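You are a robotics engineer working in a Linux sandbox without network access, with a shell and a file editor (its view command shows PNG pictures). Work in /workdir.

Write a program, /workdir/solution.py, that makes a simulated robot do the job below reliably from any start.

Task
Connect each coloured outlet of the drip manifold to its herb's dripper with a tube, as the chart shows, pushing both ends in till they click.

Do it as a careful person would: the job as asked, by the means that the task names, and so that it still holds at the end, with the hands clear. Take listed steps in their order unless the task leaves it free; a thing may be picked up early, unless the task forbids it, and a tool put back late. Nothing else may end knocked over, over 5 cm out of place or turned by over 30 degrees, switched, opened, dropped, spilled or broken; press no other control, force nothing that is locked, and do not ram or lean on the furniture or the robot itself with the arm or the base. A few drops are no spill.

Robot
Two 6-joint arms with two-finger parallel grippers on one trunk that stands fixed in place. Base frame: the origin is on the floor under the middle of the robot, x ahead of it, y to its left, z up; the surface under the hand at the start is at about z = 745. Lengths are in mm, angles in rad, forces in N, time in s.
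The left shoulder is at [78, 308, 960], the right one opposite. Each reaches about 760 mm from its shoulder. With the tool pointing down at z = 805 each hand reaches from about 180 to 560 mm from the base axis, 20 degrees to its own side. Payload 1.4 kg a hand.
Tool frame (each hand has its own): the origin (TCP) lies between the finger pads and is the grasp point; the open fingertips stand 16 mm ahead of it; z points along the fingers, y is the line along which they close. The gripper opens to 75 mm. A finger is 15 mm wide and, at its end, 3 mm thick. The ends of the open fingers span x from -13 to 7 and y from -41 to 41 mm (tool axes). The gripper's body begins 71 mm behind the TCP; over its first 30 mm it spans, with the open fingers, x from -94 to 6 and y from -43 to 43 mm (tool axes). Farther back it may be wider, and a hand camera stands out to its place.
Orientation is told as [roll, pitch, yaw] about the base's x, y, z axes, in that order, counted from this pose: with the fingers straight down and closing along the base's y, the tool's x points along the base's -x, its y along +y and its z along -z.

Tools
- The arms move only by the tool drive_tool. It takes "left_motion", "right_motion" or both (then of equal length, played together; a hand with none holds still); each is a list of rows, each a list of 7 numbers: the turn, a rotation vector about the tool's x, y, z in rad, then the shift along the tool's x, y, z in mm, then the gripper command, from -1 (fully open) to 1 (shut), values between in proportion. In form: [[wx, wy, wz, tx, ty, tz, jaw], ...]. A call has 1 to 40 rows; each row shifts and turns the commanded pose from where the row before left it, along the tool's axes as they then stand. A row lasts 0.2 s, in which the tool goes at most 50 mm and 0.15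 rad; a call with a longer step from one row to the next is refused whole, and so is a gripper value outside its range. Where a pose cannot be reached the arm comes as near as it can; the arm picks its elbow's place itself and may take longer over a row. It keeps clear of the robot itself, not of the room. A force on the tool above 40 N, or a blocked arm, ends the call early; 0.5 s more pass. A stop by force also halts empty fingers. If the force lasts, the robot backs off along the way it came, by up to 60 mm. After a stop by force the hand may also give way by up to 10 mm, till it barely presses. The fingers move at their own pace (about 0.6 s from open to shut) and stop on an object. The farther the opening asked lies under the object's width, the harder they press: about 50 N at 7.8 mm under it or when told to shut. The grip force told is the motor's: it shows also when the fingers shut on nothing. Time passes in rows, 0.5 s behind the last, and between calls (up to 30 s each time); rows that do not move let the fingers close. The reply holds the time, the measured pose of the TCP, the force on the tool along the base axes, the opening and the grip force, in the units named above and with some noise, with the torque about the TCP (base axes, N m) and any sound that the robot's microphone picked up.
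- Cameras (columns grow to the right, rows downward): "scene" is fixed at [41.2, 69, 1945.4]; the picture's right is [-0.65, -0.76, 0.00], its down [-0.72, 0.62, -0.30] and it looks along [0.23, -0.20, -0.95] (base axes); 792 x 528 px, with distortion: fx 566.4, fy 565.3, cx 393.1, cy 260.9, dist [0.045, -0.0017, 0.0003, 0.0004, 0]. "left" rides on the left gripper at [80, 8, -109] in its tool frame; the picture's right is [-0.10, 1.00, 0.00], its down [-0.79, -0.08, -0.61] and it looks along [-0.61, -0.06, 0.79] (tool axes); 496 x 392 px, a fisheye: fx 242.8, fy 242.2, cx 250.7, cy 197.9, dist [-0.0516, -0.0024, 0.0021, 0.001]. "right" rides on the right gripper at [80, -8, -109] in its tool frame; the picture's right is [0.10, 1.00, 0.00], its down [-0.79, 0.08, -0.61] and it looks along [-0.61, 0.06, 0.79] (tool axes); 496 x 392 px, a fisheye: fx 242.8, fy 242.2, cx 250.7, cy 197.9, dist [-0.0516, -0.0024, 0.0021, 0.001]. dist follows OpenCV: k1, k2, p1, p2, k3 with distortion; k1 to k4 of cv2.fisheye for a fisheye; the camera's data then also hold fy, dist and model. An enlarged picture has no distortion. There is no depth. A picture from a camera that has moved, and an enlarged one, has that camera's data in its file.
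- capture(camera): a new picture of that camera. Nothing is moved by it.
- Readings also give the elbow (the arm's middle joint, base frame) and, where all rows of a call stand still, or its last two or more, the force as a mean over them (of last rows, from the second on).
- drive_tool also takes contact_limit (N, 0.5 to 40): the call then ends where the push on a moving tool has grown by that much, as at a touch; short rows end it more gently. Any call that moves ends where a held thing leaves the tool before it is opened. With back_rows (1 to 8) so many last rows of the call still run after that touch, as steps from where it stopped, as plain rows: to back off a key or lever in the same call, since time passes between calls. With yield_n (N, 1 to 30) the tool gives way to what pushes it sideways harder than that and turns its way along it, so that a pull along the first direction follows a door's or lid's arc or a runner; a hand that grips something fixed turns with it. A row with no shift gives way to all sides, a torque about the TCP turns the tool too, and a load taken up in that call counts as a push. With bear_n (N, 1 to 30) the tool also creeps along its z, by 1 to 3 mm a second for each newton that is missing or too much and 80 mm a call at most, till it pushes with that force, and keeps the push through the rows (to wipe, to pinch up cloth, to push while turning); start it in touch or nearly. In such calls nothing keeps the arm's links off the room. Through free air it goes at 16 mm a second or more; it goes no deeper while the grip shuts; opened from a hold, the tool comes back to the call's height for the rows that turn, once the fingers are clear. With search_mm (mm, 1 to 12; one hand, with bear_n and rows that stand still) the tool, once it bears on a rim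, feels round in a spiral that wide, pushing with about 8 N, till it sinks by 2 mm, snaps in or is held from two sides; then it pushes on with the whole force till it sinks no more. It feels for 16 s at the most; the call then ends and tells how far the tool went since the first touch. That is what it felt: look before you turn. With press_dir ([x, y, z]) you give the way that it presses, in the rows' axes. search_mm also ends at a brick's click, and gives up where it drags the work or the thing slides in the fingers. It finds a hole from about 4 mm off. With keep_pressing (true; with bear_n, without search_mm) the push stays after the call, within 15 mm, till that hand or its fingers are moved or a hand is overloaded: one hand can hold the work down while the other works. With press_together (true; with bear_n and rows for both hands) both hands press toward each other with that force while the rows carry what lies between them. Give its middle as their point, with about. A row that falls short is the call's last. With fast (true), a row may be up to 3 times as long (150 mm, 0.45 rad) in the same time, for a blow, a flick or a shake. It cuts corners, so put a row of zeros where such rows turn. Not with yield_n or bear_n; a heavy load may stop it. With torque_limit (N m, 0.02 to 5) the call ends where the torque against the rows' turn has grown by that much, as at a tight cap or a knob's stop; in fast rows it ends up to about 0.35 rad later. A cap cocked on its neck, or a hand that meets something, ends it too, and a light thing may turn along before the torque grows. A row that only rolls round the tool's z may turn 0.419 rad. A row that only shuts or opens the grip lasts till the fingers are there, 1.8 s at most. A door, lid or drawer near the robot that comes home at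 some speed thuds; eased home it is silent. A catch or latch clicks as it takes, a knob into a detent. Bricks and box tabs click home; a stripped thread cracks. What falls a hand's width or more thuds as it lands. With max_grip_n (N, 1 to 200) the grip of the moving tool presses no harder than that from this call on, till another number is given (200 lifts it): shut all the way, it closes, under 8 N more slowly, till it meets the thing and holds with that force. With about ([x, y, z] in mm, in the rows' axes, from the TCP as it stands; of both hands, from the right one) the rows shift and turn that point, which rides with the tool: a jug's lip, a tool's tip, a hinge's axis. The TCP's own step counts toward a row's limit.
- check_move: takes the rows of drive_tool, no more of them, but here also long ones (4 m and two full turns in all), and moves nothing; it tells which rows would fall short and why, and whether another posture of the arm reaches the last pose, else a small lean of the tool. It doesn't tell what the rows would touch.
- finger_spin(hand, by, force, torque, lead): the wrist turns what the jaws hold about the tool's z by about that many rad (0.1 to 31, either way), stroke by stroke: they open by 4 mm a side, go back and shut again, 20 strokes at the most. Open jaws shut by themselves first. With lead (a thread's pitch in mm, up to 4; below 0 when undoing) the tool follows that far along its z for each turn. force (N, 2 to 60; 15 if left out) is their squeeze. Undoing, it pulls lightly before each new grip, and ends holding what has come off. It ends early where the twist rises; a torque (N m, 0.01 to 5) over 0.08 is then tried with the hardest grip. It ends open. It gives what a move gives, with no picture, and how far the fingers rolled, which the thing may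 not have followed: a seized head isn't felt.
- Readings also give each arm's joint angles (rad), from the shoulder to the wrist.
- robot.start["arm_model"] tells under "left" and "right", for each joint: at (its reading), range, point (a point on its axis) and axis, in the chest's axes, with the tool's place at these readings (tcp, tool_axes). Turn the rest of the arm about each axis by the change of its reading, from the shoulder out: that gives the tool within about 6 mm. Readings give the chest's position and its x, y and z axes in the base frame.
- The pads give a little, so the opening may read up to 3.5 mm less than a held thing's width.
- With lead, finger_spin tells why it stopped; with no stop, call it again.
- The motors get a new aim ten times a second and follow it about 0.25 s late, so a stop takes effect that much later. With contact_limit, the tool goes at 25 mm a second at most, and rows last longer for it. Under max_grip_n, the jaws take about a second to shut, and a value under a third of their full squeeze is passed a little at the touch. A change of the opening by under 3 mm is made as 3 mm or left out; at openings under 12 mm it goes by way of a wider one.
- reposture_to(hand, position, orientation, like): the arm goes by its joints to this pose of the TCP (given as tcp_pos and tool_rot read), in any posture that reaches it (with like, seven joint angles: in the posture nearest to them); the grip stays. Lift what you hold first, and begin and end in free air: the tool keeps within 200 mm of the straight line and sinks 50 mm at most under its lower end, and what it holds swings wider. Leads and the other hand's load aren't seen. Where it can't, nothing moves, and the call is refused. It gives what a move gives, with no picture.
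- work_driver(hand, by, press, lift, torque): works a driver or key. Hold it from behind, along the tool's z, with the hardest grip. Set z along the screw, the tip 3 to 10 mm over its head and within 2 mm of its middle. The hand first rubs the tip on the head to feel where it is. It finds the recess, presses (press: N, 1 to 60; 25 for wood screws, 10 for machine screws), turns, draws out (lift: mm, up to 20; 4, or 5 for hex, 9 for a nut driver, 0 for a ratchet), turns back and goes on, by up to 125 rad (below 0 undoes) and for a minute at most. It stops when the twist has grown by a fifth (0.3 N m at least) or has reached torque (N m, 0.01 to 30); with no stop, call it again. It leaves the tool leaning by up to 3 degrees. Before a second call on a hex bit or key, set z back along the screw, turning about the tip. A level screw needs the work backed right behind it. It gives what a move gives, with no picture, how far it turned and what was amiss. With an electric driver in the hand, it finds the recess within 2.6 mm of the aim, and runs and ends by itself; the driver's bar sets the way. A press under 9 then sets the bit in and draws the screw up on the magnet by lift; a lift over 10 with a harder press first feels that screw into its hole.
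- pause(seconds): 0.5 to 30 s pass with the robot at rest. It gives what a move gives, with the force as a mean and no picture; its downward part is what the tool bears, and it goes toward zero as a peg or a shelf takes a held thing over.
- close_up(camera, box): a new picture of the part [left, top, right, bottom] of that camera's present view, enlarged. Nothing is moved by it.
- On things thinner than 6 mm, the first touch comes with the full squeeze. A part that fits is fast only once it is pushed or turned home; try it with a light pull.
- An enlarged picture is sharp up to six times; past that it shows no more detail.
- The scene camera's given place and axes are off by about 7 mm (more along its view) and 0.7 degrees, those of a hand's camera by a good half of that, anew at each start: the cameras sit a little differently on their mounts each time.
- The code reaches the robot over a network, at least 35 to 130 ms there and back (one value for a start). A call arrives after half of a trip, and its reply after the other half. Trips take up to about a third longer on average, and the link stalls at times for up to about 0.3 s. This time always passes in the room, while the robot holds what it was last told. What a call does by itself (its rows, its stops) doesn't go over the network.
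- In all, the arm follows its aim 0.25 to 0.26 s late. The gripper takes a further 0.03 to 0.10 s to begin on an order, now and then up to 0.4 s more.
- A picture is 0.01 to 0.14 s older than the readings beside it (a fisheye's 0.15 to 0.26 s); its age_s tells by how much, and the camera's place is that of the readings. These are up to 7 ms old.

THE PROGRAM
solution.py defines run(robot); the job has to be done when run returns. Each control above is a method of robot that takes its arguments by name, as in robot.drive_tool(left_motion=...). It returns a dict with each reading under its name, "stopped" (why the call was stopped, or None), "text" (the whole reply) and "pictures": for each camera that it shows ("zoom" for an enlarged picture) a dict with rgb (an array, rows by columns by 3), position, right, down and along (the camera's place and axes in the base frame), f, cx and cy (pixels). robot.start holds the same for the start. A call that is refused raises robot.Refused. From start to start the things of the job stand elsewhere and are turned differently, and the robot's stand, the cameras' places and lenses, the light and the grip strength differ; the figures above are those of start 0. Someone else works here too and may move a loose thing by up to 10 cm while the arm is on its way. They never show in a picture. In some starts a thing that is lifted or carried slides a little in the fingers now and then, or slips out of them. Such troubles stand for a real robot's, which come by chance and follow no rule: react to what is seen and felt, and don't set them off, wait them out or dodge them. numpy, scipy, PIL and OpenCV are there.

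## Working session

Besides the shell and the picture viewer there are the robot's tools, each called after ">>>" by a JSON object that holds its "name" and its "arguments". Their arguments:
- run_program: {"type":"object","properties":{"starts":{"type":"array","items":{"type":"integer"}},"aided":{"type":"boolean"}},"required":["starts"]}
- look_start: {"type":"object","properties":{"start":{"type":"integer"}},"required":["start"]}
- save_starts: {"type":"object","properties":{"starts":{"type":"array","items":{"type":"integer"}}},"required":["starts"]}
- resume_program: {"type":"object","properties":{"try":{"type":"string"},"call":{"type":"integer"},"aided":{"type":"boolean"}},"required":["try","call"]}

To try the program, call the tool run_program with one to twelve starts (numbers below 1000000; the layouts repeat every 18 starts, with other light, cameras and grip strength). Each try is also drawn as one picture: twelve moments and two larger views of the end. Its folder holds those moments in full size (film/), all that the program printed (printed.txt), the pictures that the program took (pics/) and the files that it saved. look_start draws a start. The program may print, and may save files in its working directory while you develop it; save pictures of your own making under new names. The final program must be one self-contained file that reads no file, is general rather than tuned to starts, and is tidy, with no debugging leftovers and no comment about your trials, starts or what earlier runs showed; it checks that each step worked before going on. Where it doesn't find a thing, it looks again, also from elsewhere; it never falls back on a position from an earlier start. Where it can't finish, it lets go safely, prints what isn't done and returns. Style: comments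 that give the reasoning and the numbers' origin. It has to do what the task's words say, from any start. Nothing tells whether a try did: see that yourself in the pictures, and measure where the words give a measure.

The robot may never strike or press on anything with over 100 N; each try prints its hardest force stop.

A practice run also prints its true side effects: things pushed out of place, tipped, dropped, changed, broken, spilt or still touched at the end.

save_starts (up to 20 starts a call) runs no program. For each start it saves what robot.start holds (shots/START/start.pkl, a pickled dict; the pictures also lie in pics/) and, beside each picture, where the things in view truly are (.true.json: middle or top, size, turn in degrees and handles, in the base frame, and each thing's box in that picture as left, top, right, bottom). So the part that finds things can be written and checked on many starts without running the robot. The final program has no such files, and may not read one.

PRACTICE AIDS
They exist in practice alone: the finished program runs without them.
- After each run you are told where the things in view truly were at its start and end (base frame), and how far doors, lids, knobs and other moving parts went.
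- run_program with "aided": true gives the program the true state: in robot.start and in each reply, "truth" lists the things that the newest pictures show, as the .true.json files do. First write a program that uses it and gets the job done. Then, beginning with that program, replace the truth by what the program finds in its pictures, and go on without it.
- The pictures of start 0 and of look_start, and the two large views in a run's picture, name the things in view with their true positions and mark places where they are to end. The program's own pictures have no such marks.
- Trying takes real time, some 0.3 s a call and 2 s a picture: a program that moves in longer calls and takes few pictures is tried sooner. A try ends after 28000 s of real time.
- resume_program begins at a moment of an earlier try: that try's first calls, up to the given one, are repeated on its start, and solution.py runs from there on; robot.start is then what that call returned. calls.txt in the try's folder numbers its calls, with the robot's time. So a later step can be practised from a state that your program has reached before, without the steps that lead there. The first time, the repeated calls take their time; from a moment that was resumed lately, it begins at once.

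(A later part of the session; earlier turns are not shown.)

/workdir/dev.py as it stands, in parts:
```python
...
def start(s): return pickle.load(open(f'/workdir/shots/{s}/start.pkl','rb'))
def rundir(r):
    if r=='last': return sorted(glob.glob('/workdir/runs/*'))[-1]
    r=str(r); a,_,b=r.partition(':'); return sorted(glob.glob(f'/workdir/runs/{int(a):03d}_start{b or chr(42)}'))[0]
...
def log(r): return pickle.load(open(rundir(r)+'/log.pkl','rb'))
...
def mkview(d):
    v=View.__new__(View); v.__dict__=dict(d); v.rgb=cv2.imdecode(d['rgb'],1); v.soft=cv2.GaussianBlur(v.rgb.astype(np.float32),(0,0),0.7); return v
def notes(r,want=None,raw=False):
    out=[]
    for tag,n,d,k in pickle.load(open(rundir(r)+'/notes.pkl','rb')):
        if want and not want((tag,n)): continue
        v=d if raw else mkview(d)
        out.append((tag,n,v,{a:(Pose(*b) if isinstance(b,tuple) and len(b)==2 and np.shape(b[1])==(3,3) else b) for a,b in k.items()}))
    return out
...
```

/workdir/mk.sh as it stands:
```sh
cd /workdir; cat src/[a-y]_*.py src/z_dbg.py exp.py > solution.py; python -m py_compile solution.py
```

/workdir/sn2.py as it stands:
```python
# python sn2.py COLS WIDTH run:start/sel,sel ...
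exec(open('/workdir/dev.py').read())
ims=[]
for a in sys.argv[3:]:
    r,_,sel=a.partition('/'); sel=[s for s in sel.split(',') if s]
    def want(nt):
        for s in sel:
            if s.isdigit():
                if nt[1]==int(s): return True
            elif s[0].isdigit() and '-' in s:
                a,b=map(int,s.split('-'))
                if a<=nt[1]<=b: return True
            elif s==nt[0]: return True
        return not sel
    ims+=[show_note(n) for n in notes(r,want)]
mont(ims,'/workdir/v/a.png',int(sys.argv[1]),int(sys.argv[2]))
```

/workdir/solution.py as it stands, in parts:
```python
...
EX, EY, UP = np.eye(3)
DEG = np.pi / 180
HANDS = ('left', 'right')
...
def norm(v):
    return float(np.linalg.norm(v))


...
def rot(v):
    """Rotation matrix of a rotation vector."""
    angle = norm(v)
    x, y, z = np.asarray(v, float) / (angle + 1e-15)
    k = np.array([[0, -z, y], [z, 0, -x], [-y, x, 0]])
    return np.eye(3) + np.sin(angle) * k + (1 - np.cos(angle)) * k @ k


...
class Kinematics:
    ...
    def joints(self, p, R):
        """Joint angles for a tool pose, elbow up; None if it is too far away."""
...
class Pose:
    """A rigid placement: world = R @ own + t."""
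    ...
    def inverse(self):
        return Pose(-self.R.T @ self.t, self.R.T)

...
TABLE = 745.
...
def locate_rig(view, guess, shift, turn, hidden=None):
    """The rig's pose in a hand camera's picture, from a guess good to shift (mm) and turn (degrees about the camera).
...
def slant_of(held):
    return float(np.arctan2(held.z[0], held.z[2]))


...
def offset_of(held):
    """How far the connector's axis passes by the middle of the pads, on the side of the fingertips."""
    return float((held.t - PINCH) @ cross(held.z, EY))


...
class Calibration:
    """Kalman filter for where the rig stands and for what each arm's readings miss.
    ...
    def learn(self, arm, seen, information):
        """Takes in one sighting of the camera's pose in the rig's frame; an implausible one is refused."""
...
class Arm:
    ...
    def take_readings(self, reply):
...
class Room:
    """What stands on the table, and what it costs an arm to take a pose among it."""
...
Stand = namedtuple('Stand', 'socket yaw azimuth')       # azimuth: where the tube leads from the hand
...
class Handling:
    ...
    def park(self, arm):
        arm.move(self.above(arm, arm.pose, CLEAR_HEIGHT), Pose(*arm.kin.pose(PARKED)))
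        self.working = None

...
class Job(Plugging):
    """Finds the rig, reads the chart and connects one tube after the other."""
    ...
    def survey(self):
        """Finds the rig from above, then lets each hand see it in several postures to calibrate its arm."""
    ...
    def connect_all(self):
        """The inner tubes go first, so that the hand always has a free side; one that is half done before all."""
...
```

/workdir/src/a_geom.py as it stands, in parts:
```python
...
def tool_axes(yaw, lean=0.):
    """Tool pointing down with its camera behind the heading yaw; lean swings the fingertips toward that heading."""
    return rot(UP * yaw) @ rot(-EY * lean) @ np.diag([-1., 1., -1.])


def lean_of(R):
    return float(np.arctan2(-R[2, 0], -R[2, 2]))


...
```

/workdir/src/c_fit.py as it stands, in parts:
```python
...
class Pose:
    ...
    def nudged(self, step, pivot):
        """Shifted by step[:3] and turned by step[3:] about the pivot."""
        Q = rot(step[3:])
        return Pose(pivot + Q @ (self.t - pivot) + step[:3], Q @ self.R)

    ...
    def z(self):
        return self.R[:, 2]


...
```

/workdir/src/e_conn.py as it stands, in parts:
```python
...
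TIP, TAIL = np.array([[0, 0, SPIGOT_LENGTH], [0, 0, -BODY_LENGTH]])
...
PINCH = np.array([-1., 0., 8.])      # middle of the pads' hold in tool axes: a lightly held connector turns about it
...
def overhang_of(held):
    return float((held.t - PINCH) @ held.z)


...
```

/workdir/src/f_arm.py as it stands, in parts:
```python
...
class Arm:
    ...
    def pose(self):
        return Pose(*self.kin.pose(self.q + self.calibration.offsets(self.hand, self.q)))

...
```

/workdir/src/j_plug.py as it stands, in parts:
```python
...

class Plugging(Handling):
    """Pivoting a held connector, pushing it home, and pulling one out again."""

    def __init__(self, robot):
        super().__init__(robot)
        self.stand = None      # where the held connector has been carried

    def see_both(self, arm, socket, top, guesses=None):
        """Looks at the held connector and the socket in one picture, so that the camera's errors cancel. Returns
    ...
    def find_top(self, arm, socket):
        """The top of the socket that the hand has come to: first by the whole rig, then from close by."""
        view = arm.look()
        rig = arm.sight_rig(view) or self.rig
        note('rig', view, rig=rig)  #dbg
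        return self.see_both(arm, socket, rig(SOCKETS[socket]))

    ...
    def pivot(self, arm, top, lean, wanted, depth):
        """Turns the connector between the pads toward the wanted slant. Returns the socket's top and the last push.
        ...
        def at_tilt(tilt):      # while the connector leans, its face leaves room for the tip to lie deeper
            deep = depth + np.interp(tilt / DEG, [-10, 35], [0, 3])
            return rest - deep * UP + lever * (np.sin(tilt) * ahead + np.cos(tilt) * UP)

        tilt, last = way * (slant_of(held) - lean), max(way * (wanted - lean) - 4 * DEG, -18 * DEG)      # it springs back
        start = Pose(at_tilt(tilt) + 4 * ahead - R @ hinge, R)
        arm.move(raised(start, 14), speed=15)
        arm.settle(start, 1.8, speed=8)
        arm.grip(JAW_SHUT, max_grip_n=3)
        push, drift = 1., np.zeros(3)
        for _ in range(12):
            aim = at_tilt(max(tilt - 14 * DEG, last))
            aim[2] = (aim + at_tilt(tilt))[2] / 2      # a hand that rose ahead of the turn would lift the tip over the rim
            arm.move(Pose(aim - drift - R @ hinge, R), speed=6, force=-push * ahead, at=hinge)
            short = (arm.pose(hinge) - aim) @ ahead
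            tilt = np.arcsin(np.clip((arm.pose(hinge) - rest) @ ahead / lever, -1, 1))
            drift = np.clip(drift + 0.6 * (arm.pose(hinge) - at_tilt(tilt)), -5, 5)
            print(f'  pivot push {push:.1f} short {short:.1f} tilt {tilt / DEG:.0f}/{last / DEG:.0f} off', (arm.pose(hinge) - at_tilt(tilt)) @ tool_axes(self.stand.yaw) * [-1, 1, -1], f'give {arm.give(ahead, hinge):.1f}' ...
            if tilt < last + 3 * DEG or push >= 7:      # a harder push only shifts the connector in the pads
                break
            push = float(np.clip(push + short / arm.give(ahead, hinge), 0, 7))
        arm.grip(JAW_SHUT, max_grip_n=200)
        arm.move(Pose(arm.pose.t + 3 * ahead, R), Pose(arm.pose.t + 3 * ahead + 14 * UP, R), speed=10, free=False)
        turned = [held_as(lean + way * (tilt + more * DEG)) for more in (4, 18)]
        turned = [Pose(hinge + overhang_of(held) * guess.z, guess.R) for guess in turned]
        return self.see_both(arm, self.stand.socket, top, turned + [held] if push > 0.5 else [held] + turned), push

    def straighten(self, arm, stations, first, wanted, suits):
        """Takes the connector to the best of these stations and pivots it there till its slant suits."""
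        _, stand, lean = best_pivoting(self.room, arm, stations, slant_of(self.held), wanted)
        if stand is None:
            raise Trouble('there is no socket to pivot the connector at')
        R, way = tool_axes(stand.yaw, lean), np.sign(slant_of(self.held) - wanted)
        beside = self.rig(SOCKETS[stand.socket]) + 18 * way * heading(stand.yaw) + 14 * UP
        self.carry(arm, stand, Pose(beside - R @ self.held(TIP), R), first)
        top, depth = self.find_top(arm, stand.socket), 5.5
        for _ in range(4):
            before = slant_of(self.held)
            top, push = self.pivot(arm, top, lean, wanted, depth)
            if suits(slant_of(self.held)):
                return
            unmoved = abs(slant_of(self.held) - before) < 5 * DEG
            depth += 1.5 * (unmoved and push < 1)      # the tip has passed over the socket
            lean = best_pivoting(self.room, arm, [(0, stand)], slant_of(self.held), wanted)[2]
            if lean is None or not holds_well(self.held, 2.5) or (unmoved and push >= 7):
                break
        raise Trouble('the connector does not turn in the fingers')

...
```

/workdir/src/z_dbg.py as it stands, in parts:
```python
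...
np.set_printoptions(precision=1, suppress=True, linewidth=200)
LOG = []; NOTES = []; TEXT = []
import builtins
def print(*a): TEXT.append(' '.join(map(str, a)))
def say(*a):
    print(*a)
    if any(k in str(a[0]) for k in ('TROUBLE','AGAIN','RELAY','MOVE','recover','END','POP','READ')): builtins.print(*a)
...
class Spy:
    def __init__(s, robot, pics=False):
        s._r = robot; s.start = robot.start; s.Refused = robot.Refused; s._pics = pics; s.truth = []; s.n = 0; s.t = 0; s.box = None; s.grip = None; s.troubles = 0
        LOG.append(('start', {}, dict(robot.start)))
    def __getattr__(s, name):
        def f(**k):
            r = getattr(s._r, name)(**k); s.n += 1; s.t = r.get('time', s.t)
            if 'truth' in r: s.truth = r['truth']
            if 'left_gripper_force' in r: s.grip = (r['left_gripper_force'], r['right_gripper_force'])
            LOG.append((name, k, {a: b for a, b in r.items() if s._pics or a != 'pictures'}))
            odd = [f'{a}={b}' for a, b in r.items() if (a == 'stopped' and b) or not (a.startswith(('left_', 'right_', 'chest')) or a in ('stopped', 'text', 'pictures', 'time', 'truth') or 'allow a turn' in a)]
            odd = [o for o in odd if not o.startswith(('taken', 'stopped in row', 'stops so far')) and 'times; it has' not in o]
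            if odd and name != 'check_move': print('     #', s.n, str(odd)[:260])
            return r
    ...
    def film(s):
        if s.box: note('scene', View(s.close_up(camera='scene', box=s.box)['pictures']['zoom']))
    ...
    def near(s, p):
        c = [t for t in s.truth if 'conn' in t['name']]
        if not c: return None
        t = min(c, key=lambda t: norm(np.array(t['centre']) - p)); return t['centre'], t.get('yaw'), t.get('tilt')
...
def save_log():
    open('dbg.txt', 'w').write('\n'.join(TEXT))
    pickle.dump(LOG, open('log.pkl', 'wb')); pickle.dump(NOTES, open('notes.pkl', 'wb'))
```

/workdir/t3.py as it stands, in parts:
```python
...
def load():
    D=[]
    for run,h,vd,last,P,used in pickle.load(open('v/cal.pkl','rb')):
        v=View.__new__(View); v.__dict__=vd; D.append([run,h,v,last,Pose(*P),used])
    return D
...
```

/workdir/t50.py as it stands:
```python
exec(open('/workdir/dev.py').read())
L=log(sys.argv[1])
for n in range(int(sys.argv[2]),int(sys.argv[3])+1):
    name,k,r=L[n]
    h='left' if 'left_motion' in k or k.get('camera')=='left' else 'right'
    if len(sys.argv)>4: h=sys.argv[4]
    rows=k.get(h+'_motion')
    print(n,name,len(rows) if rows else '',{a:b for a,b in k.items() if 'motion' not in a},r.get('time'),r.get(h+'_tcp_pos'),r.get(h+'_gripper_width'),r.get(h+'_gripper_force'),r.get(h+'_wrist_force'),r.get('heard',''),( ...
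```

```bash
cd /workdir; ls runs/034_start0/pics | grep "^18[0-9]\|^19[0-9]" | tr '\n' ' '; cat runs/034_start0/pics/186_*.json; cat old/src_034/z_dbg.py | head -3; python - <<'EOF'
exec(open('/workdir/dev.py').read())
L=log('34:0'); print(L[185]); print(L[184]); print(L[0][2]['pictures']['left'].keys())
EOF
```

```text
188_zoom.json 188_zoom.png 193_right.json 193_right.png 194_zoom.json 194_zoom.png 195_zoom.json 195_zoom.png 196_zoom.json 196_zoom.png 197_zoom.json 197_zoom.png 198_zoom.json 198_zoom.png 199_zoom.json 199_zoom.png 
import pickle, time as _time
np.set_printoptions(precision=1, suppress=True, linewidth=200)
('close_up', {'camera': 'right', 'box': [182, 76, 327, 221]}, {'stopped': None, 'text': '2.95 times; it has an f, cx and cy of its own', '2.95 times; it has an f, cx and cy of its own': '', 'truth': [{'name': 'drip tube', 'centre': [465.0, 139.0, 749.0], 'corners': [[600.0, 178.0, 752.0], [600.0, 178.0, 752.0], [329.0, 100.0, 752.0], [329.0, 100.0, 752.0]], 'top_z': 753.0}, {'name': 'tube connector', 'centre': [311.0, 95.0, 752.0], 'size': [14.0, 14.0, 40.0], 'yaw': -75.0, 'tilt': 90, 'foot_top_z': [745.0, 759.0]}, {'name': 'tube connector', 'centre': [619.0, 183.0, 752.0], 'size': [14.0, 14.0, 40.0], 'yaw': -73.0, 'tilt': 90, 'foot_top_z': [745.0, 759.0]}, {'name': 'drip tube', 'centre': [449.0, -487.0, 749.0], 'corners': [[590.0, -482.0, 752.0], [590.0, -482.0, 752.0], [308.0, -491.0, 752.0], [308.0, -491.0, 752.0]], 'top_z': 752.0}, {'name': 'tube connector', 'centre': [289.0, -492.0, 752.0], 'size': [14.0, 14.0, 40.0], 'yaw': -88.0, 'tilt': 90, 'foot_top_z': [744.0, 760.0]}, {'name': 'tube connector', 'centre': [609.0, -481.0, 752.0], 'size': [14.0, 14.0, 40.0], 'yaw': -88.0, 'tilt': 90, 'foot_top_z': [744.0, 760.0]}, {'name': 'drip tube', 'centre':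 [372.0, 147.0, 749.0], 'corners': [[510.0, 172.0, 752.0], [510.0, 172.0, 752.0], [232.0, 131.0, 752.0], [232.0, 131.0, 752.0]], 'top_z': 753.0}, {'name': 'tube connector', 'centre': [213.0, 129.0, 752.0], 'size': [14.0, 14.0, 40.0], 'yaw': -85.0, 'tilt': 90, 'foot_top_z': [745.0, 759.0]}, {'name': 'tube connector', 'centre': [529.0, 176.0, 752.0], 'size': [14.0, 14.0, 40.0], 'yaw': -78.0, 'tilt': 90, 'foot_top_z': [745.0, 759.0]}, {'name': 'drip tube', 'centre': [449.0, -537.0, 749.0], 'corners': [[590.0, -522.0, 752.0], [590.0, -522.0, 752.0], [309.0, -552.0, 752.0], [309.0, -552.0, 752.0]], 'top_z': 753.0}, {'name': 'tube connector', 'centre': [290.0, -554.0, 752.0], 'size': [14.0, 14.0, 40.0], 'yaw': -84.0, 'tilt': 90, 'foot_top_z': [745.0, 759.0]}, {'name': 'tube connector', 'centre': [609.0, -520.0, 752.0], 'size': [14.0, 14.0, 40.0], 'yaw': -84.0, 'tilt': 90, 'foot_top_z': [745.0, 759.0]}, {'name': 'drip tube', 'centre': [478.0, 215.0, 749.0], 'corners': [[619.0, 226.0, 752.0], [619.0, 226.0, 752.0], [337.0, 203.0, 752.0], [337.0, 203.0, 752.0]], 'top_z': 753.0}, {'name': 'tube connector', 'centre': [318.0, 202.0, 752.0], 'size': [14.0, 14.0, 40.0], 'yaw': -85.0, 'tilt': 90, 'foot_top_z': [745.0, 759.0]}, {'name': 'tube connector', 'centre': [637.0, 227.0, 752.0], 'size': [14.0, 14.0, 40.0], 'yaw': -85.0, 'tilt': 90, 'foot_top_z': [745.0, 759.0]}, {'name': 'drip tube', 'centre': [446.0, -629.0, 749.0], 'corners': [[587.0, -639.0, 752.0], [306.0, -621.0, 752.0], [306.0, -621.0, 752.0], [587.0, -639.0, 752.0]], 'top_z': 753.0}]})
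('capture', {'camera': 'right'}, {'stopped': None, 'text': 'taken', 'taken': '', 'truth': [{'name': 'drip tube', 'centre': [465.0, 139.0, 749.0], 'corners': [[600.0, 178.0, 752.0], [600.0, 178.0, 752.0], [329.0, 100.0, 752.0], [329.0, 100.0, 752.0]], 'top_z': 753.0}, {'name': 'tube connector', 'centre': [311.0, 95.0, 752.0], 'size': [14.0, 14.0, 40.0], 'yaw': -75.0, 'tilt': 90, 'foot_top_z': [745.0, 759.0]}, {'name': 'tube connector', 'centre': [619.0, 183.0, 752.0], 'size': [14.0, 14.0, 40.0], 'yaw': -73.0, 'tilt': 90, 'foot_top_z': [745.0, 759.0]}, {'name': 'drip tube', 'centre': [449.0, -487.0, 749.0], 'corners': [[590.0, -482.0, 752.0], [590.0, -482.0, 752.0], [308.0, -491.0, 752.0], [308.0, -491.0, 752.0]], 'top_z': 752.0}, {'name': 'tube connector', 'centre': [289.0, -492.0, 752.0], 'size': [14.0, 14.0, 40.0], 'yaw': -88.0, 'tilt': 90, 'foot_top_z': [744.0, 760.0]}, {'name': 'tube connector', 'centre': [609.0, -481.0, 752.0], 'size': [14.0, 14.0, 40.0], 'yaw': -88.0, 'tilt': 90, 'foot_top_z': [744.0, 760.0]}, {'name': 'drip tube', 'centre': [372.0, 147.0, 749.0], 'corners': [[510.0, 172.0, 752.0], [510.0, 172.0, 752.0], [232.0, 131.0, 752.0], [232.0, 131.0, 752.0]], 'top_z': 753.0}, {'name': 'tube connector', 'centre': [213.0, 129.0, 752.0], 'size': [14.0, 14.0, 40.0], 'yaw': -85.0, 'tilt': 90, 'foot_top_z': [745.0, 759.0]}, {'name': 'tube connector', 'centre': [529.0, 176.0, 752.0], 'size': [14.0, 14.0, 40.0], 'yaw': -78.0, 'tilt': 90, 'foot_top_z': [745.0, 759.0]}, {'name': 'drip tube', 'centre': [449.0, -537.0, 749.0], 'corners': [[590.0, -522.0, 752.0], [590.0, -522.0, 752.0], [309.0, -552.0, 752.0], [309.0, -552.0, 752.0]], 'top_z': 753.0}, {'name': 'tube connector', 'centre': [290.0, -554.0, 752.0], 'size': [14.0, 14.0, 40.0], 'yaw': -84.0, 'tilt': 90, 'foot_top_z':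 [745.0, 759.0]}, {'name': 'tube connector', 'centre': [609.0, -520.0, 752.0], 'size': [14.0, 14.0, 40.0], 'yaw': -84.0, 'tilt': 90, 'foot_top_z': [745.0, 759.0]}, {'name': 'drip tube', 'centre': [478.0, 215.0, 749.0], 'corners': [[619.0, 226.0, 752.0], [619.0, 226.0, 752.0], [337.0, 203.0, 752.0], [337.0, 203.0, 752.0]], 'top_z': 753.0}, {'name': 'tube connector', 'centre': [318.0, 202.0, 752.0], 'size': [14.0, 14.0, 40.0], 'yaw': -85.0, 'tilt': 90, 'foot_top_z': [745.0, 759.0]}, {'name': 'tube connector', 'centre': [637.0, 227.0, 752.0], 'size': [14.0, 14.0, 40.0], 'yaw': -85.0, 'tilt': 90, 'foot_top_z': [745.0, 759.0]}, {'name': 'drip tube', 'centre': [446.0, -629.0, 749.0], 'corners': [[587.0, -639.0, 752.0], [306.0, -621.0, 752.0], [306.0, -621.0, 752.0], [587.0, -639.0, 752.0]], 'top_z': 753.0}]})
dict_keys(['position', 'right', 'down', 'along', 'f', 'cx', 'cy', 'fy', 'dist', 'model', 'age_s', 'rgb'])cat: 'runs/034_start0/pics/186_*.json': No such file or directory
```

```bash
cd /workdir; python - <<'EOF'
s=open('src/z_dbg.py').read()
s=s.replace("""            r = getattr(s._r, name)(**k); s.n += 1;""","""            if s.job is not None: SNAPS[s.n] = pickle.dumps(snap(s.job))
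            r = getattr(s._r, name)(**k); s.n += 1;""")
s=s.replace("s.grip = None; s.troubles = 0","s.grip = None; s.troubles = 0; s.job = None")
s=s.replace("LOG = []; NOTES = []; TEXT = []","LOG = []; NOTES = []; TEXT = []; SNAPS = {}")
s=s.replace("pickle.dump(NOTES, open('notes.pkl', 'wb'))","pickle.dump(NOTES, open('notes.pkl', 'wb')); pickle.dump(SNAPS, open('snaps.pkl', 'wb'))")
s+='''
def plain(x):
    if isinstance(x, Pose): return ('#Pose', x.t, x.R)
    if isinstance(x, Stand): return ('#Stand', *x)
    if isinstance(x, Arm): return ('#Arm', x.hand)
    if isinstance(x, list): return [plain(a) for a in x]
    if isinstance(x, dict): return {k: plain(a) for k, a in x.items()}
    return x
def unplain(x, J):
    if isinstance(x, tuple) and x and isinstance(x[0], str) and x[0][0] == '#':
        return Pose(*x[1:]) if x[0] == '#Pose' else Stand(*x[1:]) if x[0] == '#Stand' else J.arms[HANDS.index(x[1])]
    if isinstance(x, list): return [unplain(a, J) for a in x]
    if isinstance(x, dict): return {k: unplain(a, J) for k, a in x.items()}
    return x
def snap(J):
    own = lambda o, *but: plain({k: v for k, v in o.__dict__.items() if k not in but})
    if J.room is None: return None
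    return dict(job=own(J, 'robot', 'arms', 'room'), arms=[own(a, 'robot', 'kin', 'lens', 'calibration') for a in J.arms],
                room=own(J.room, 'calibration'), cal=own(J.room.calibration), box=J.robot.box, n=J.robot.n)
def restore(robot, start, S):
    for p in start['pictures'].values(): p['rgb'] = np.zeros(p['rgb'], np.uint8)
    robot.start = start; J = Job(robot); J.room = Room(Calibration(Pose(0 * UP)))
    J.__dict__.update(unplain(S['job'], J)); J.room.__dict__.update(unplain(S['room'], J)); J.room.calibration.__dict__.update(S['cal'])
    for a, d in zip(J.arms, S['arms']): a.__dict__.update(unplain(d, J)); a.calibration = J.room.calibration
    robot.box = S['box']; robot.n = S['n']; robot.job = J; LOG[:] = [('start', {}, {})] * (S['n'] + 1)
    return J
'''
open('src/z_dbg.py','w').write(s)
EOF
cat > res.py <<'EOF'
# python res.py RUN:START CALL body.py  -> solution.py that resumes with the job's state as J
exec(open('/workdir/dev.py').read()); exec(open('/workdir/src/z_dbg.py').read())
import base64, zlib, copy
r,N,body=sys.argv[1],int(sys.argv[2]),sys.argv[3]
cache=f'/workdir/v/snap_{r}_{N}.pkl'
if os.path.exists(cache): st,S=pickle.load(open(cache,'rb'))
else:
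    L=log(r); st=L[0][2]
    if os.path.exists(rundir(r)+'/snaps.pkl'):
        S=pickle.loads(pickle.load(open(rundir(r)+'/snaps.pkl','rb'))[N])
        if not st: st=start(int(rundir(r).split('start')[1].split('_')[0]))
    else:
        class R: pass
        rb=R(); rb.start=st; rb.n=N; J=Job(rb); NT={n:(t,v,k) for t,n,v,k in notes(r,lambda x:x[1]<=N and x[0] in('survey','zone','rig','both'),raw=True)}
        first=[v for v in NT.values() if v[2].get('rig')][0][2]['rig']; J.room=Room(Calibration(Pose([*first.t[:2],TABLE]))); lags={a:[] for a in J.arms}
        for a in J.arms: a.calibration=J.room.calibration
        for n in range(1,N+1):
            name,k,rep=L[n]
            for a in J.arms:
                if a.hand+'_motion' in k:
                    J.working=a; a.take_readings(rep)
                    for row in k[a.hand+'_motion']: a.aim=a.aim@Pose(row[3:6],rot(np.array(row[:3]))); a.jaw=row[6]
                    sh=re.search(r'short by ([\d.]+) mm', rep['text'])
                    if rep['stopped'] or (sh and float(sh[1])>0): a.aim=a.read
                    elif sh: a.aim=Pose(a.aim.t,a.read.R)
                    elif norm(a.force)<2.5: lags[a].append(a.kin.joints(a.aim.t,a.aim.R)-a.q)
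            if n in NT and NT[n][2].get('rig'):
                t,d,kk=NT[n]; a=J.working
                if t=='both': J.held=kk['tool'].inverse()@kk['conn']; continue
                v=mkview(d); f=locate_rig(v,kk['rig'],2,0.5,None)
                if f: J.room.calibration.learn(a,f[0].inverse()@Pose(v.position,v.axes),f[2])
        for a in J.arms: a.droop=np.median(lags[a][-14:],0); a.clicks=a.pops=0
        rb.box=[k['box'] for name,k,_ in L if name=='close_up' and k['camera']=='scene'][0]
        S=snap(J)
    st={k:v for k,v in st.items() if k!='truth'}; st['pictures']={k:dict(p,rgb=p['rgb'].shape) for k,p in st['pictures'].items()}
    pickle.dump((st,S),open(cache,'wb'))
blob=base64.b85encode(zlib.compress(pickle.dumps((st,S)))).decode()
src=''.join(open(f).read() for f in sorted(glob.glob('/workdir/src/[a-z]_*.py')))
open('/workdir/solution.py','w').write(src+f'''
MAX_TROUBLES=8
def run(robot):
    import base64, zlib
    robot=Spy(robot); J=restore(robot,*pickle.loads(zlib.decompress(base64.b85decode({blob!r}))))
    try: body(J,J.working,robot)
    except Enough: pass
    finally: save_log()
'''+open(body).read())
EOF
cat > exp.py <<'EOF'
MAX_TROUBLES=8
M=[1,0,4,2,3,6,5]
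def run(robot):
    robot=Spy(robot); J=None
    try:
        J=robot.job=Job(robot); J.survey(); J.room.pairs=[(o,7+d) for o,d in enumerate(M)]
        J.connect_all()
        if J.working: J.park(J.working)
        robot.film()
    except Enough: pass
    finally: say('END', J.room and len(J.room.filled), 'cpu', round(_time.process_time())); save_log()
EOF
sed -i 's/arm.grip(JAW_SHUT, max_grip_n=3)/arm.grip(JAW_SHUT, max_grip_n=LIGHT_GRIP)/; s/if tilt < last + 3 \* DEG or push >= 7: /if tilt < last + 3 * DEG or push >= MOST_PUSH: /; s/arm.give(ahead, hinge), 0, 7))/arm.give(ahead, hinge), 0, MOST_PUSH))/; s/(unmoved and push >= 7)/(unmoved and push >= MOST_PUSH)/' src/j_plug.py
sed -i 's/^class Plugging(Handling):/LIGHT_GRIP, MOST_PUSH = 3, 7\n\n\nclass Plugging(Handling):/' src/j_plug.py
cat > b1.py <<'EOF'
LIGHT_GRIP, MOST_PUSH = 8, 12
def body(J,arm,robot):
    J.stand=Stand(6,63*DEG,43*DEG); top=J.find_top(arm,6)
    try:
        for _ in range(2):
            J.pivot(arm,top,45*DEG if slant_of(J.held)>60*DEG else 28*DEG,20*DEG,5.5); print('offset',offset_of(J.held))
            if slant_of(J.held)<30*DEG: break
    except Trouble as t: print(t)
    robot.film()
    builtins.print('\n'.join(TEXT))
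EOF
python res.py 34:0 659 b1.py; python t50.py 34:0 656 664 right
```

```text
656 drive_tool 4 {} 974.1 [304.8, -462.4, 802.3] 13.0 49.9 [0.3, -0.4, -0.9]  
657 drive_tool 22 {} 979.3 [296.1, -384.4, 844.6] 13.0 49.9 [-1.0, -0.7, -0.1]  
658 drive_tool 5 {} 980.9 [294.7, -337.4, 832.5] 13.0 50.1 [-0.5, -1.1, -0.7]  
659 close_up  {'camera': 'scene', 'box': [200, 52, 582, 434]} None None None None None  
660 capture  {'camera': 'right'} None None None None None  
661 close_up  {'camera': 'right', 'box': [182, 73, 327, 218]} None None None None None  
662 drive_tool 2 {} 982.6 [293.8, -338.3, 826.4] 13.0 49.8 [-0.7, 0.1, 0.6]  
663 drive_tool 3 {} 983.8 [294.8, -339.4, 812.8] 13.0 49.9 [0.2, 0.4, 0.7]  
664 drive_tool 1 {'max_grip_n': 3} 985.2 [294.2, -338.6, 811.5] 13.6 6.6 [-0.2, 1.1, 0.2]  
```

>>> {"name": "resume_program", "arguments": {"try": "034_start0", "call": 659, "aided": true}}

```text
start 0: the program ran to its end; ended at 1013 s after 28 calls; force stops 2, the hardest at 40 N; side effects: drip tube b is still touched; drip tube is still touched; picture: runs/035_start0/film.png
truly, at the start (base frame, mm): drip tube middle [465.0, 140.0, 749.0]; tube connector middle [311.0, 96.0, 752.0], turned -74.0 degrees; tube connector middle [619.0, 182.0, 752.0], turned -75.0 degrees; drip tube middle [449.0, -487.0, 749.0]; tube connector middle [289.0, -492.0, 752.0], turned -88.0 degrees; tube connector middle [609.0, -481.0, 752.0], turned -88.0 degrees; drip tube middle [371.0, 148.0, 749.0]; tube connector middle [212.0, 133.0, 752.0], turned -85.0 degrees; tube connector middle [528.0, 179.0, 752.0], turned -77.0 degrees; drip tube middle [449.0, -537.0, 749.0]; tube connector middle [290.0, -554.0, 752.0], turned -84.0 degrees; tube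 connector middle [609.0, -520.0, 752.0], turned -84.0 degrees; drip tube middle [478.0, 215.0, 749.0]; tube connector middle [318.0, 202.0, 752.0], turned -85.0 degrees; tube connector middle [637.0, 227.0, 752.0], turned -85.0 degrees; drip tube middle [446.0, -629.0, 749.0]
truly, at the end (base frame, mm): drip tube middle [347.0, -151.0, 872.0]; tube connector middle [280.0, -200.0, 807.0], turned -13.0 degrees; tube connector middle [470.0, -161.0, 825.0], turned -114.0 degrees; drip tube middle [449.0, -487.0, 749.0]; tube connector middle [289.0, -495.0, 752.0], turned -85.0 degrees; tube connector middle [609.0, -481.0, 752.0], turned -88.0 degrees; drip tube middle [366.0, -334.0, 896.0]; tube connector middle [385.0, -274.0, 855.0], turned -99.0 degrees; tube connector middle [287.0, -358.0, 827.0], turned 109.0 degrees; drip tube middle [449.0, -533.0, 749.0]; tube connector middle [609.0, -520.0, 752.0], turned -84.0 degrees; drip tube middle [478.0, 215.0, 749.0]; tube connector middle [318.0, 204.0, 752.0], turned -88.0 degrees; tube connector middle [638.0, 226.0, 752.0], turned -86.0 degrees; drip tube middle [364.0, -234.0, 864.0]; tube connector middle [280.0, -256.0, 807.0], turned -152.0 degrees
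  held slant 92.4 lat 0.1 face [15.4  1.2  7. ] over 16.5 q 0.85 tilt 47.6 w 13.0 ([294.0, -339.0, 822.0], 120.0, 47)
     socket q 0.85 [-1.6 -1.3  0.5] tip [19.   1.8 10.7]
  pivot push 1.0 short 2.4 tilt 40/-18 off [-0.   0.4  0.7] give 2.9 (0.1, 10.6)
  pivot push 1.8 short 2.9 tilt 33/-18 off [0.  0.3 1.5] give 2.9 (0.1, 10.1)
  pivot push 2.8 short 2.8 tilt 25/-18 off [-0.   0.6  0.7] give 2.9 (0.2, 10.6)
  pivot push 3.7 short 2.7 tilt 18/-18 off [-0.  -0.1  0.1] give 2.9 (0.0, 10.4)
  pivot push 4.7 short 2.0 tilt 8/-18 off [ 0.   0.8 -1. ] give 2.9 (0.0, 10.8)
  pivot push 5.3 short 0.6 tilt -5/-18 off [-0.   0.1 -1.3] give 3.0 (0.1, 9.2)
  pivot push 5.5 short 1.9 tilt -14/-18 off [0.  0.2 0. ] give 3.0 (0.1, 8.8)
  pivot push 6.2 short 0.5 tilt -17/-18 off [-0.   0.1  0.1] give 3.0 (0.1, 8.4)
  held slant 39.5 lat 0.7 face [ 6.1  1.4 25.3] over 17.9 q 0.79 tilt 6.2 w 13.0 ([288.0, -357.0, 824.0], 108.0, 7)
     socket q 0.85 [-2.8 -1.3  0.9] tip [18.6 -1.2  5.8]
offset 5.5183304092814485
  pivot push 1.0 short 7.1 tilt 12/-12 off [-0.   1.7  2.1] give 3.6 (0.1, 10.5)
  pivot push 3.0 short 6.0 tilt 11/-12 off [-0.   0.7  1.2] give 3.6 (0.1, 10.3)
  pivot push 4.6 short 5.4 tilt 8/-12 off [-0.   0.8  0.5] give 3.6 (0.0, 10.7)
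  pivot push 6.1 short 3.5 tilt 1/-12 off [-0.   0.4 -0.5] give 3.6 (0.1, 10.0)
  pivot push 7.1 short 0.9 tilt -10/-12 off [ 0.   0.  -1.2] give 3.7 (0.1, 10.2)
  held slant 23.9 lat 0.6 face [-1.3  1.2 31.1] over 21.0 q 0.80 tilt 4.6 w 13.0 ([287.0, -358.0, 827.0], 109.0, 9)
     socket q 0.86 [-0.8 -0.7  0.7] tip [19.1 -0.7  6.7]
offset 9.68757941161127
```

```bash
cd /workdir; python sn2.py 3 520 35:0/both,scene,rig
```

```text
(no output)
```

View /workdir/v/a.png

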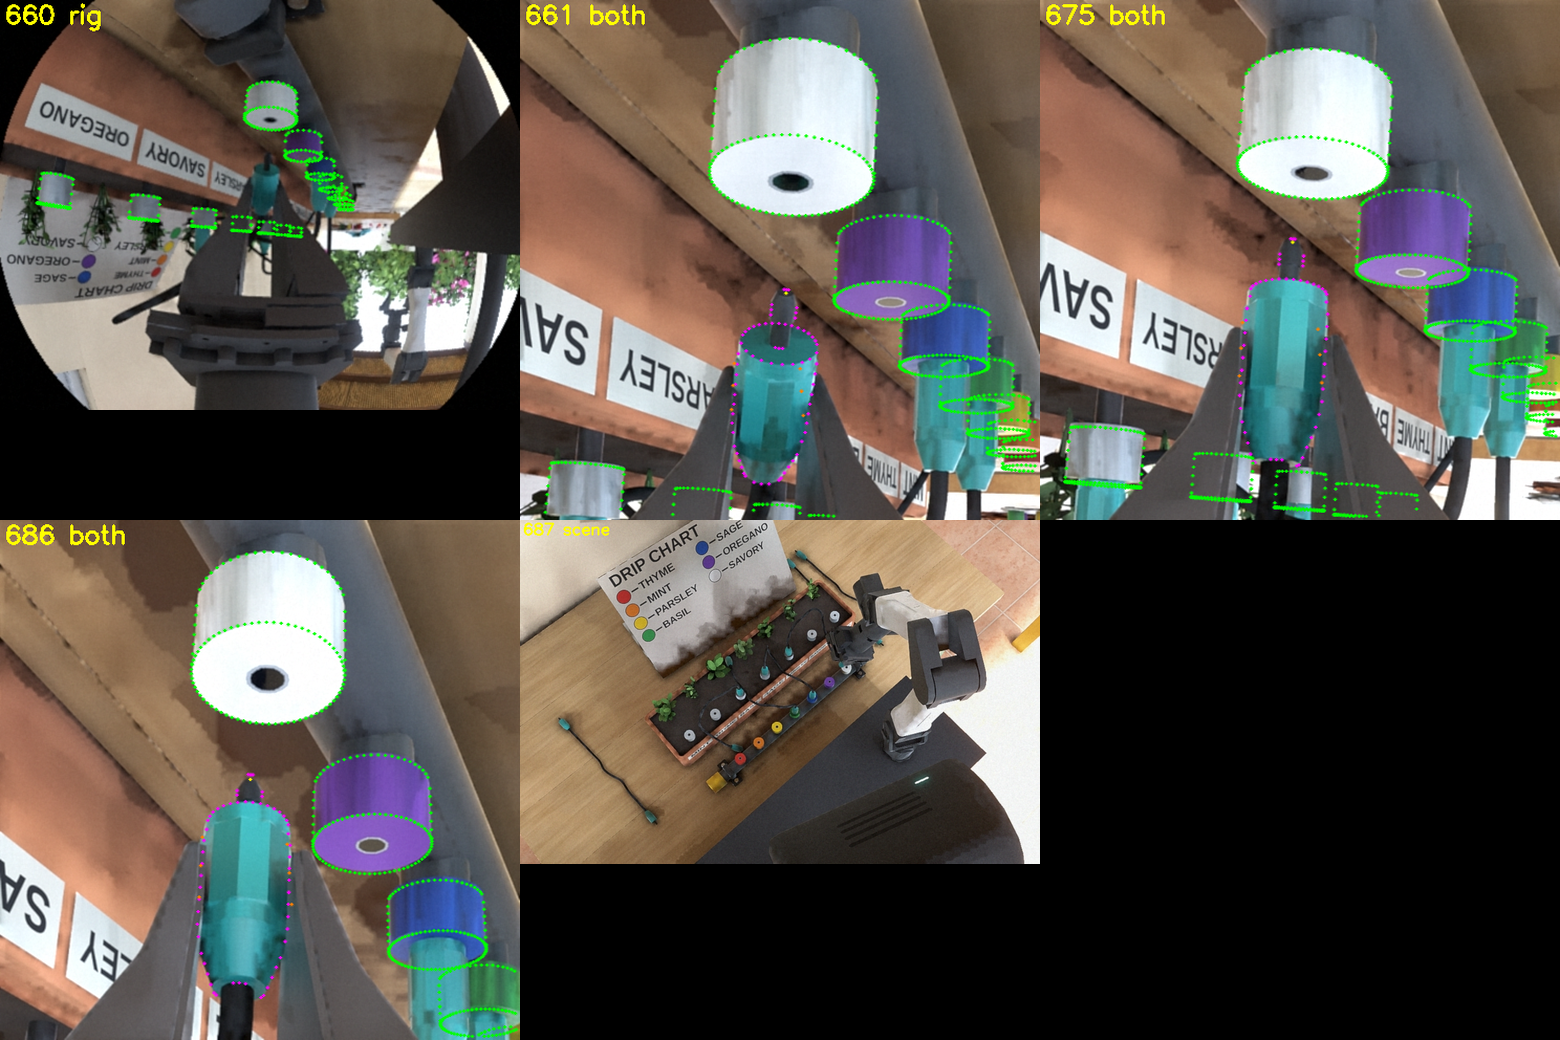

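```bash
cd /workdir; python - <<'EOF'
s=open('src/j_plug.py').read()
s=s.replace("""            if tilt < last + 3 * DEG or push >= MOST_PUSH:""","""            if WATCH: self.watch(arm, top)  #dbg
            if tilt < last + 3 * DEG or push >= MOST_PUSH:""")
s=s.replace("LIGHT_GRIP, MOST_PUSH = 3, 7\n","LIGHT_GRIP, MOST_PUSH = 3, 7\nWATCH = False  #dbg\n")
open('src/j_plug.py','w').write(s)
s=open('src/z_dbg.py').read()
s+='''
def watch(J, arm, top):
    was = J.held; n = len(TEXT); t = J.see_both(arm, J.stand.socket, top, [was, was.nudged(np.r_[0, 0, 0, 0, -12 * DEG, 0], PINCH)]); del TEXT[n:]
    h = J.held; d = slant_of(h) - slant_of(was); Q = np.array([[np.cos(d), np.sin(d)], [-np.sin(d), np.cos(d)]])
    c = np.linalg.solve(np.eye(2) - Q, h.t[::2] - Q @ was.t[::2]) if abs(d) > 0.02 else np.zeros(2)
    print(f'       -> slant {slant_of(h) / DEG:.1f} lat {h.z[1] / DEG:.1f} over {overhang_of(h):.1f} offset {offset_of(h):.1f} centre', c, 'tip', tool_axes(J.stand.yaw).T @ ((arm.pose @ h)(TIP) - t) * [-1, 1, -1], f'lean {lean_of(arm.pose.R) / DEG:.1f}', J.robot.near(arm.pose.t))
Job.watch = watch
'''
open('src/z_dbg.py','w').write(s)
EOF
sed -i 's/^LIGHT_GRIP, MOST_PUSH = 8, 12/LIGHT_GRIP, MOST_PUSH, WATCH = 8, 12, True/' b1.py; python res.py 34:0 659 b1.py
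```

```text
(no output)
```

>>> {"name": "resume_program", "arguments": {"try": "034_start0", "call": 659, "aided": true}}

```text
start 0: the program ran to its end; ended at 1018 s after 45 calls; force stops 0; side effects: drip tube b is still touched; drip tube is still touched; picture: runs/036_start0/film.png
truly, at the start (base frame, mm): drip tube middle [465.0, 140.0, 749.0]; tube connector middle [311.0, 96.0, 752.0], turned -74.0 degrees; tube connector middle [619.0, 182.0, 752.0], turned -75.0 degrees; drip tube middle [449.0, -487.0, 749.0]; tube connector middle [289.0, -492.0, 752.0], turned -88.0 degrees; tube connector middle [609.0, -481.0, 752.0], turned -88.0 degrees; drip tube middle [371.0, 148.0, 749.0]; tube connector middle [212.0, 133.0, 752.0], turned -85.0 degrees; tube connector middle [528.0, 179.0, 752.0], turned -77.0 degrees; drip tube middle [449.0, -537.0, 749.0]; tube connector middle [290.0, -554.0, 752.0], turned -84.0 degrees; tube connector middle [609.0, -520.0, 752.0], turned -84.0 degrees; drip tube middle [478.0, 215.0, 749.0]; tube connector middle [318.0, 202.0, 752.0], turned -85.0 degrees; tube connector middle [637.0, 227.0, 752.0], turned -85.0 degrees; drip tube middle [446.0, -629.0, 749.0]
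truly, at the end (base frame, mm): drip tube middle [347.0, -151.0, 872.0]; tube connector middle [280.0, -200.0, 807.0], turned -13.0 degrees; tube connector middle [470.0, -161.0, 825.0], turned -114.0 degrees; drip tube middle [449.0, -487.0, 749.0]; tube connector middle [289.0, -495.0, 752.0], turned -85.0 degrees; tube connector middle [609.0, -481.0, 752.0], turned -88.0 degrees; drip tube middle [365.0, -334.0, 895.0]; tube connector middle [385.0, -274.0, 855.0], turned -99.0 degrees; tube connector middle [286.0, -357.0, 826.0], turned 110.0 degrees; drip tube middle [449.0, -533.0, 749.0]; tube connector middle [609.0, -520.0, 752.0], turned -84.0 degrees; drip tube middle [478.0, 215.0, 749.0]; tube connector middle [318.0, 204.0, 752.0], turned -88.0 degrees; tube connector middle [638.0, 226.0, 752.0], turned -86.0 degrees; drip tube middle [364.0, -234.0, 864.0]; tube connector middle [280.0, -256.0, 807.0], turned -152.0 degrees
.9] give 3.0 (0.0, 11.0)
       -> slant 62.3 lat -0.6 over 16.6 offset 2.2 centre [0. 0.] tip [11.7  0.4 -6.2] lean 45.7 ([288.0, -353.0, 811.0], 108.0, 9)
  pivot push 6.2 short 1.1 tilt -13/-18 off [-0.   0.4 -0.5] give 3.0 (0.0, 10.5)
       -> slant 48.3 lat -0.0 over 17.4 offset 4.9 centre [-11.8   4.4] tip [15.6  0.7 -7. ] lean 45.6 ([286.0, -356.0, 811.0], 108.0, 2)
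  pivot push 6.6 short 1.7 tilt -14/-18 off [-0.  -0.1 -0.5] give 3.0 (0.0, 10.5)
       -> slant 47.4 lat -0.5 over 17.4 offset 5.6 centre [0. 0.] tip [15.9  0.3 -7.3] lean 45.5 ([286.0, -356.0, 811.0], 108.0, 3)
  pivot push 7.1 short 0.7 tilt -16/-18 off [ 0.  -0.  -0.2] give 3.0 (0.0, 10.8)
       -> slant 42.0 lat 1.1 over 17.9 offset 5.0 centre [ 0.3 15.7] tip [16.9  1.1 -7. ] lean 45.4 ([286.0, -357.0, 811.0], 108.0, 5)
  held slant 40.9 lat 0.3 face [ 6.9  1.2 24.4] over 17.5 q 0.77 tilt 4.7 w 13.0 ([288.0, -357.0, 825.0], 108.0, 5)
     socket q 0.85 [-2.6 -1.2  0.8] tip [18.6 -1.7  6.6]
offset 4.770140784566359
  pivot push 1.0 short 7.3 tilt 14/-12 off [-0.   0.9  2.5] give 3.6 (0.1, 10.5)
       -> slant 44.3 lat 0.4 over 17.7 offset 6.1 centre [16.  22.3] tip [15.8  1.9 -5.2] lean 29.7 ([287.0, -352.0, 813.0], 109.0, 13)
  pivot push 3.0 short 5.8 tilt 12/-12 off [0.  0.6 0.8] give 3.6 (0.1, 11.1)
       -> slant 44.0 lat 0.4 over 18.0 offset 5.5 centre [0. 0.] tip [15.6  1.6 -6.3] lean 29.7 ([287.0, -352.0, 812.0], 109.0, 13)
  pivot push 4.6 short 5.2 tilt 9/-12 off [-0.   0.9  0.2] give 3.6 (0.1, 9.7)
       -> slant 38.8 lat 0.6 over 18.1 offset 5.2 centre [ 0.3 12.1] tip [16.3  1.6 -6.5] lean 29.7 ([287.0, -353.0, 812.0], 109.0, 10)
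  pivot push 6.1 short 3.8 tilt 3/-12 off [-0.   0.  -0.9] give 3.6 (0.1, 10.8)
       -> slant 33.4 lat 0.8 over 18.3 offset 5.2 centre [-2.7  8.7] tip [16.   1.3 -6.7] lean 29.1 ([287.0, -354.0, 812.0], 109.0, 5)
  pivot push 7.1 short 1.8 tilt -7/-12 off [-0.   0.2 -1.3] give 3.6 (0.0, 10.2)
       -> slant 27.1 lat 0.3 over 19.6 offset 7.3 centre [-20.6  -2.4] tip [16.1  1.2 -7.2] lean 28.7 ([286.0, -356.0, 812.0], 109.0, 4)
  pivot push 7.6 short 0.0 tilt -12/-12 off [-0.   0.3 -1. ] give 3.7 (0.0, 10.6)
       -> slant 22.6 lat 0.1 over 20.5 offset 8.4 centre [-17.8   0.1] tip [17.   1.1 -7.6] lean 28.0 ([285.0, -358.0, 812.0], 109.0, 10)
  held slant 21.7 lat 0.3 face [-1.5  1.3 31.2] over 21.4 q 0.86 tilt 6.9 w 13.0 ([286.0, -357.0, 826.0], 110.0, 11)
     socket q 0.85 [-0.7 -0.7  0.4] tip [19.2  0.5  6.9]
offset 9.082220574693052
```

```bash
cd /workdir; head -22 runs/036_start0/dbg.txt; python sn2.py 4 400 36:0/660-690
```

```text
  held slant 92.5 lat -0.1 face [15.5  1.   6.5] over 16.5 q 0.87 tilt 47.7 w 13.0 ([294.0, -339.0, 822.0], 120.0, 47)
     socket q 0.85 [-1.5 -1.5  0.7] tip [18.8  1.7 10.8]
  pivot push 1.0 short 2.1 tilt 39/-18 off [ 0.   1.4 -0.5] give 2.9 (0.0, 10.2)
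       -> slant 91.6 lat -0.5 over 16.6 offset -0.9 centre [0. 0.] tip [12.6  1.2 -6.6] lean 45.3 ([291.0, -344.0, 805.0], 118.0, 45)
  pivot push 1.7 short 2.7 tilt 32/-18 off [0.  1.3 1.6] give 2.9 (0.0, 10.8)
       -> slant 85.0 lat -0.5 over 16.0 offset 0.9 centre [-16.3   1.7] tip [14.1  1.1 -4.9] lean 45.6 ([291.0, -346.0, 808.0], 116.0, 38)
  pivot push 2.6 short 3.0 tilt 25/-18 off [0.  1.  0.9] give 2.9 (0.0, 10.6)
       -> slant 80.1 lat -0.2 over 16.0 offset 1.1 centre [-2.7  8.4] tip [14.1  1.2 -4.9] lean 45.9 ([290.0, -347.0, 809.0], 113.0, 32)
  pivot push 3.7 short 3.0 tilt 17/-18 off [0.  0.8 0.5] give 2.9 (0.0, 10.8)
       -> slant 73.5 lat -0.2 over 16.0 offset 2.1 centre [-10.1   6. ] tip [15.   1.1 -5.2] lean 46.1 ([290.0, -349.0, 810.0], 111.0, 26)
  pivot push 4.7 short 2.6 tilt 9/-18 off [-0.   0.3 -0.5] give 2.9 (0.0, 10.8)
       -> slant 62.0 lat 0.5 over 15.7 offset 5.3 centre [-14.9   0.3] tip [19.6  1.4 -6.9] lean 45.9 ([289.0, -351.0, 810.0], 110.0, 18)
  pivot push 5.6 short 2.0 tilt -1/-18 off [-0.   0.2 -0.9] give 3.0 (0.0, 11.0)
       -> slant 62.3 lat -0.6 over 16.6 offset 2.2 centre [0. 0.] tip [11.7  0.4 -6.2] lean 45.7 ([288.0, -353.0, 811.0], 108.0, 9)
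  pivot push 6.2 short 1.1 tilt -13/-18 off [-0.   0.4 -0.5] give 3.0 (0.0, 10.5)
       -> slant 48.3 lat -0.0 over 17.4 offset 4.9 centre [-11.8   4.4] tip [15.6  0.7 -7. ] lean 45.6 ([286.0, -356.0, 811.0], 108.0, 2)
  pivot push 6.6 short 1.7 tilt -14/-18 off [-0.  -0.1 -0.5] give 3.0 (0.0, 10.5)
       -> slant 47.4 lat -0.5 over 17.4 offset 5.6 centre [0. 0.] tip [15.9  0.3 -7.3] lean 45.5 ([286.0, -356.0, 811.0], 108.0, 3)
  pivot push 7.1 short 0.7 tilt -16/-18 off [ 0.  -0.  -0.2] give 3.0 (0.0, 10.8)
       -> slant 42.0 lat 1.1 over 17.9 offset 5.0 centre [ 0.3 15.7] tip [16.9  1.1 -7. ] lean 45.4 ([286.0, -357.0, 811.0], 108.0, 5)
  held slant 40.9 lat 0.3 face [ 6.9  1.2 24.4] over 17.5 q 0.77 tilt 4.7 w 13.0 ([288.0, -357.0, 825.0], 108.0, 5)
     socket q 0.85 [-2.6 -1.2  0.8] tip [18.6 -1.7  6.6]
```

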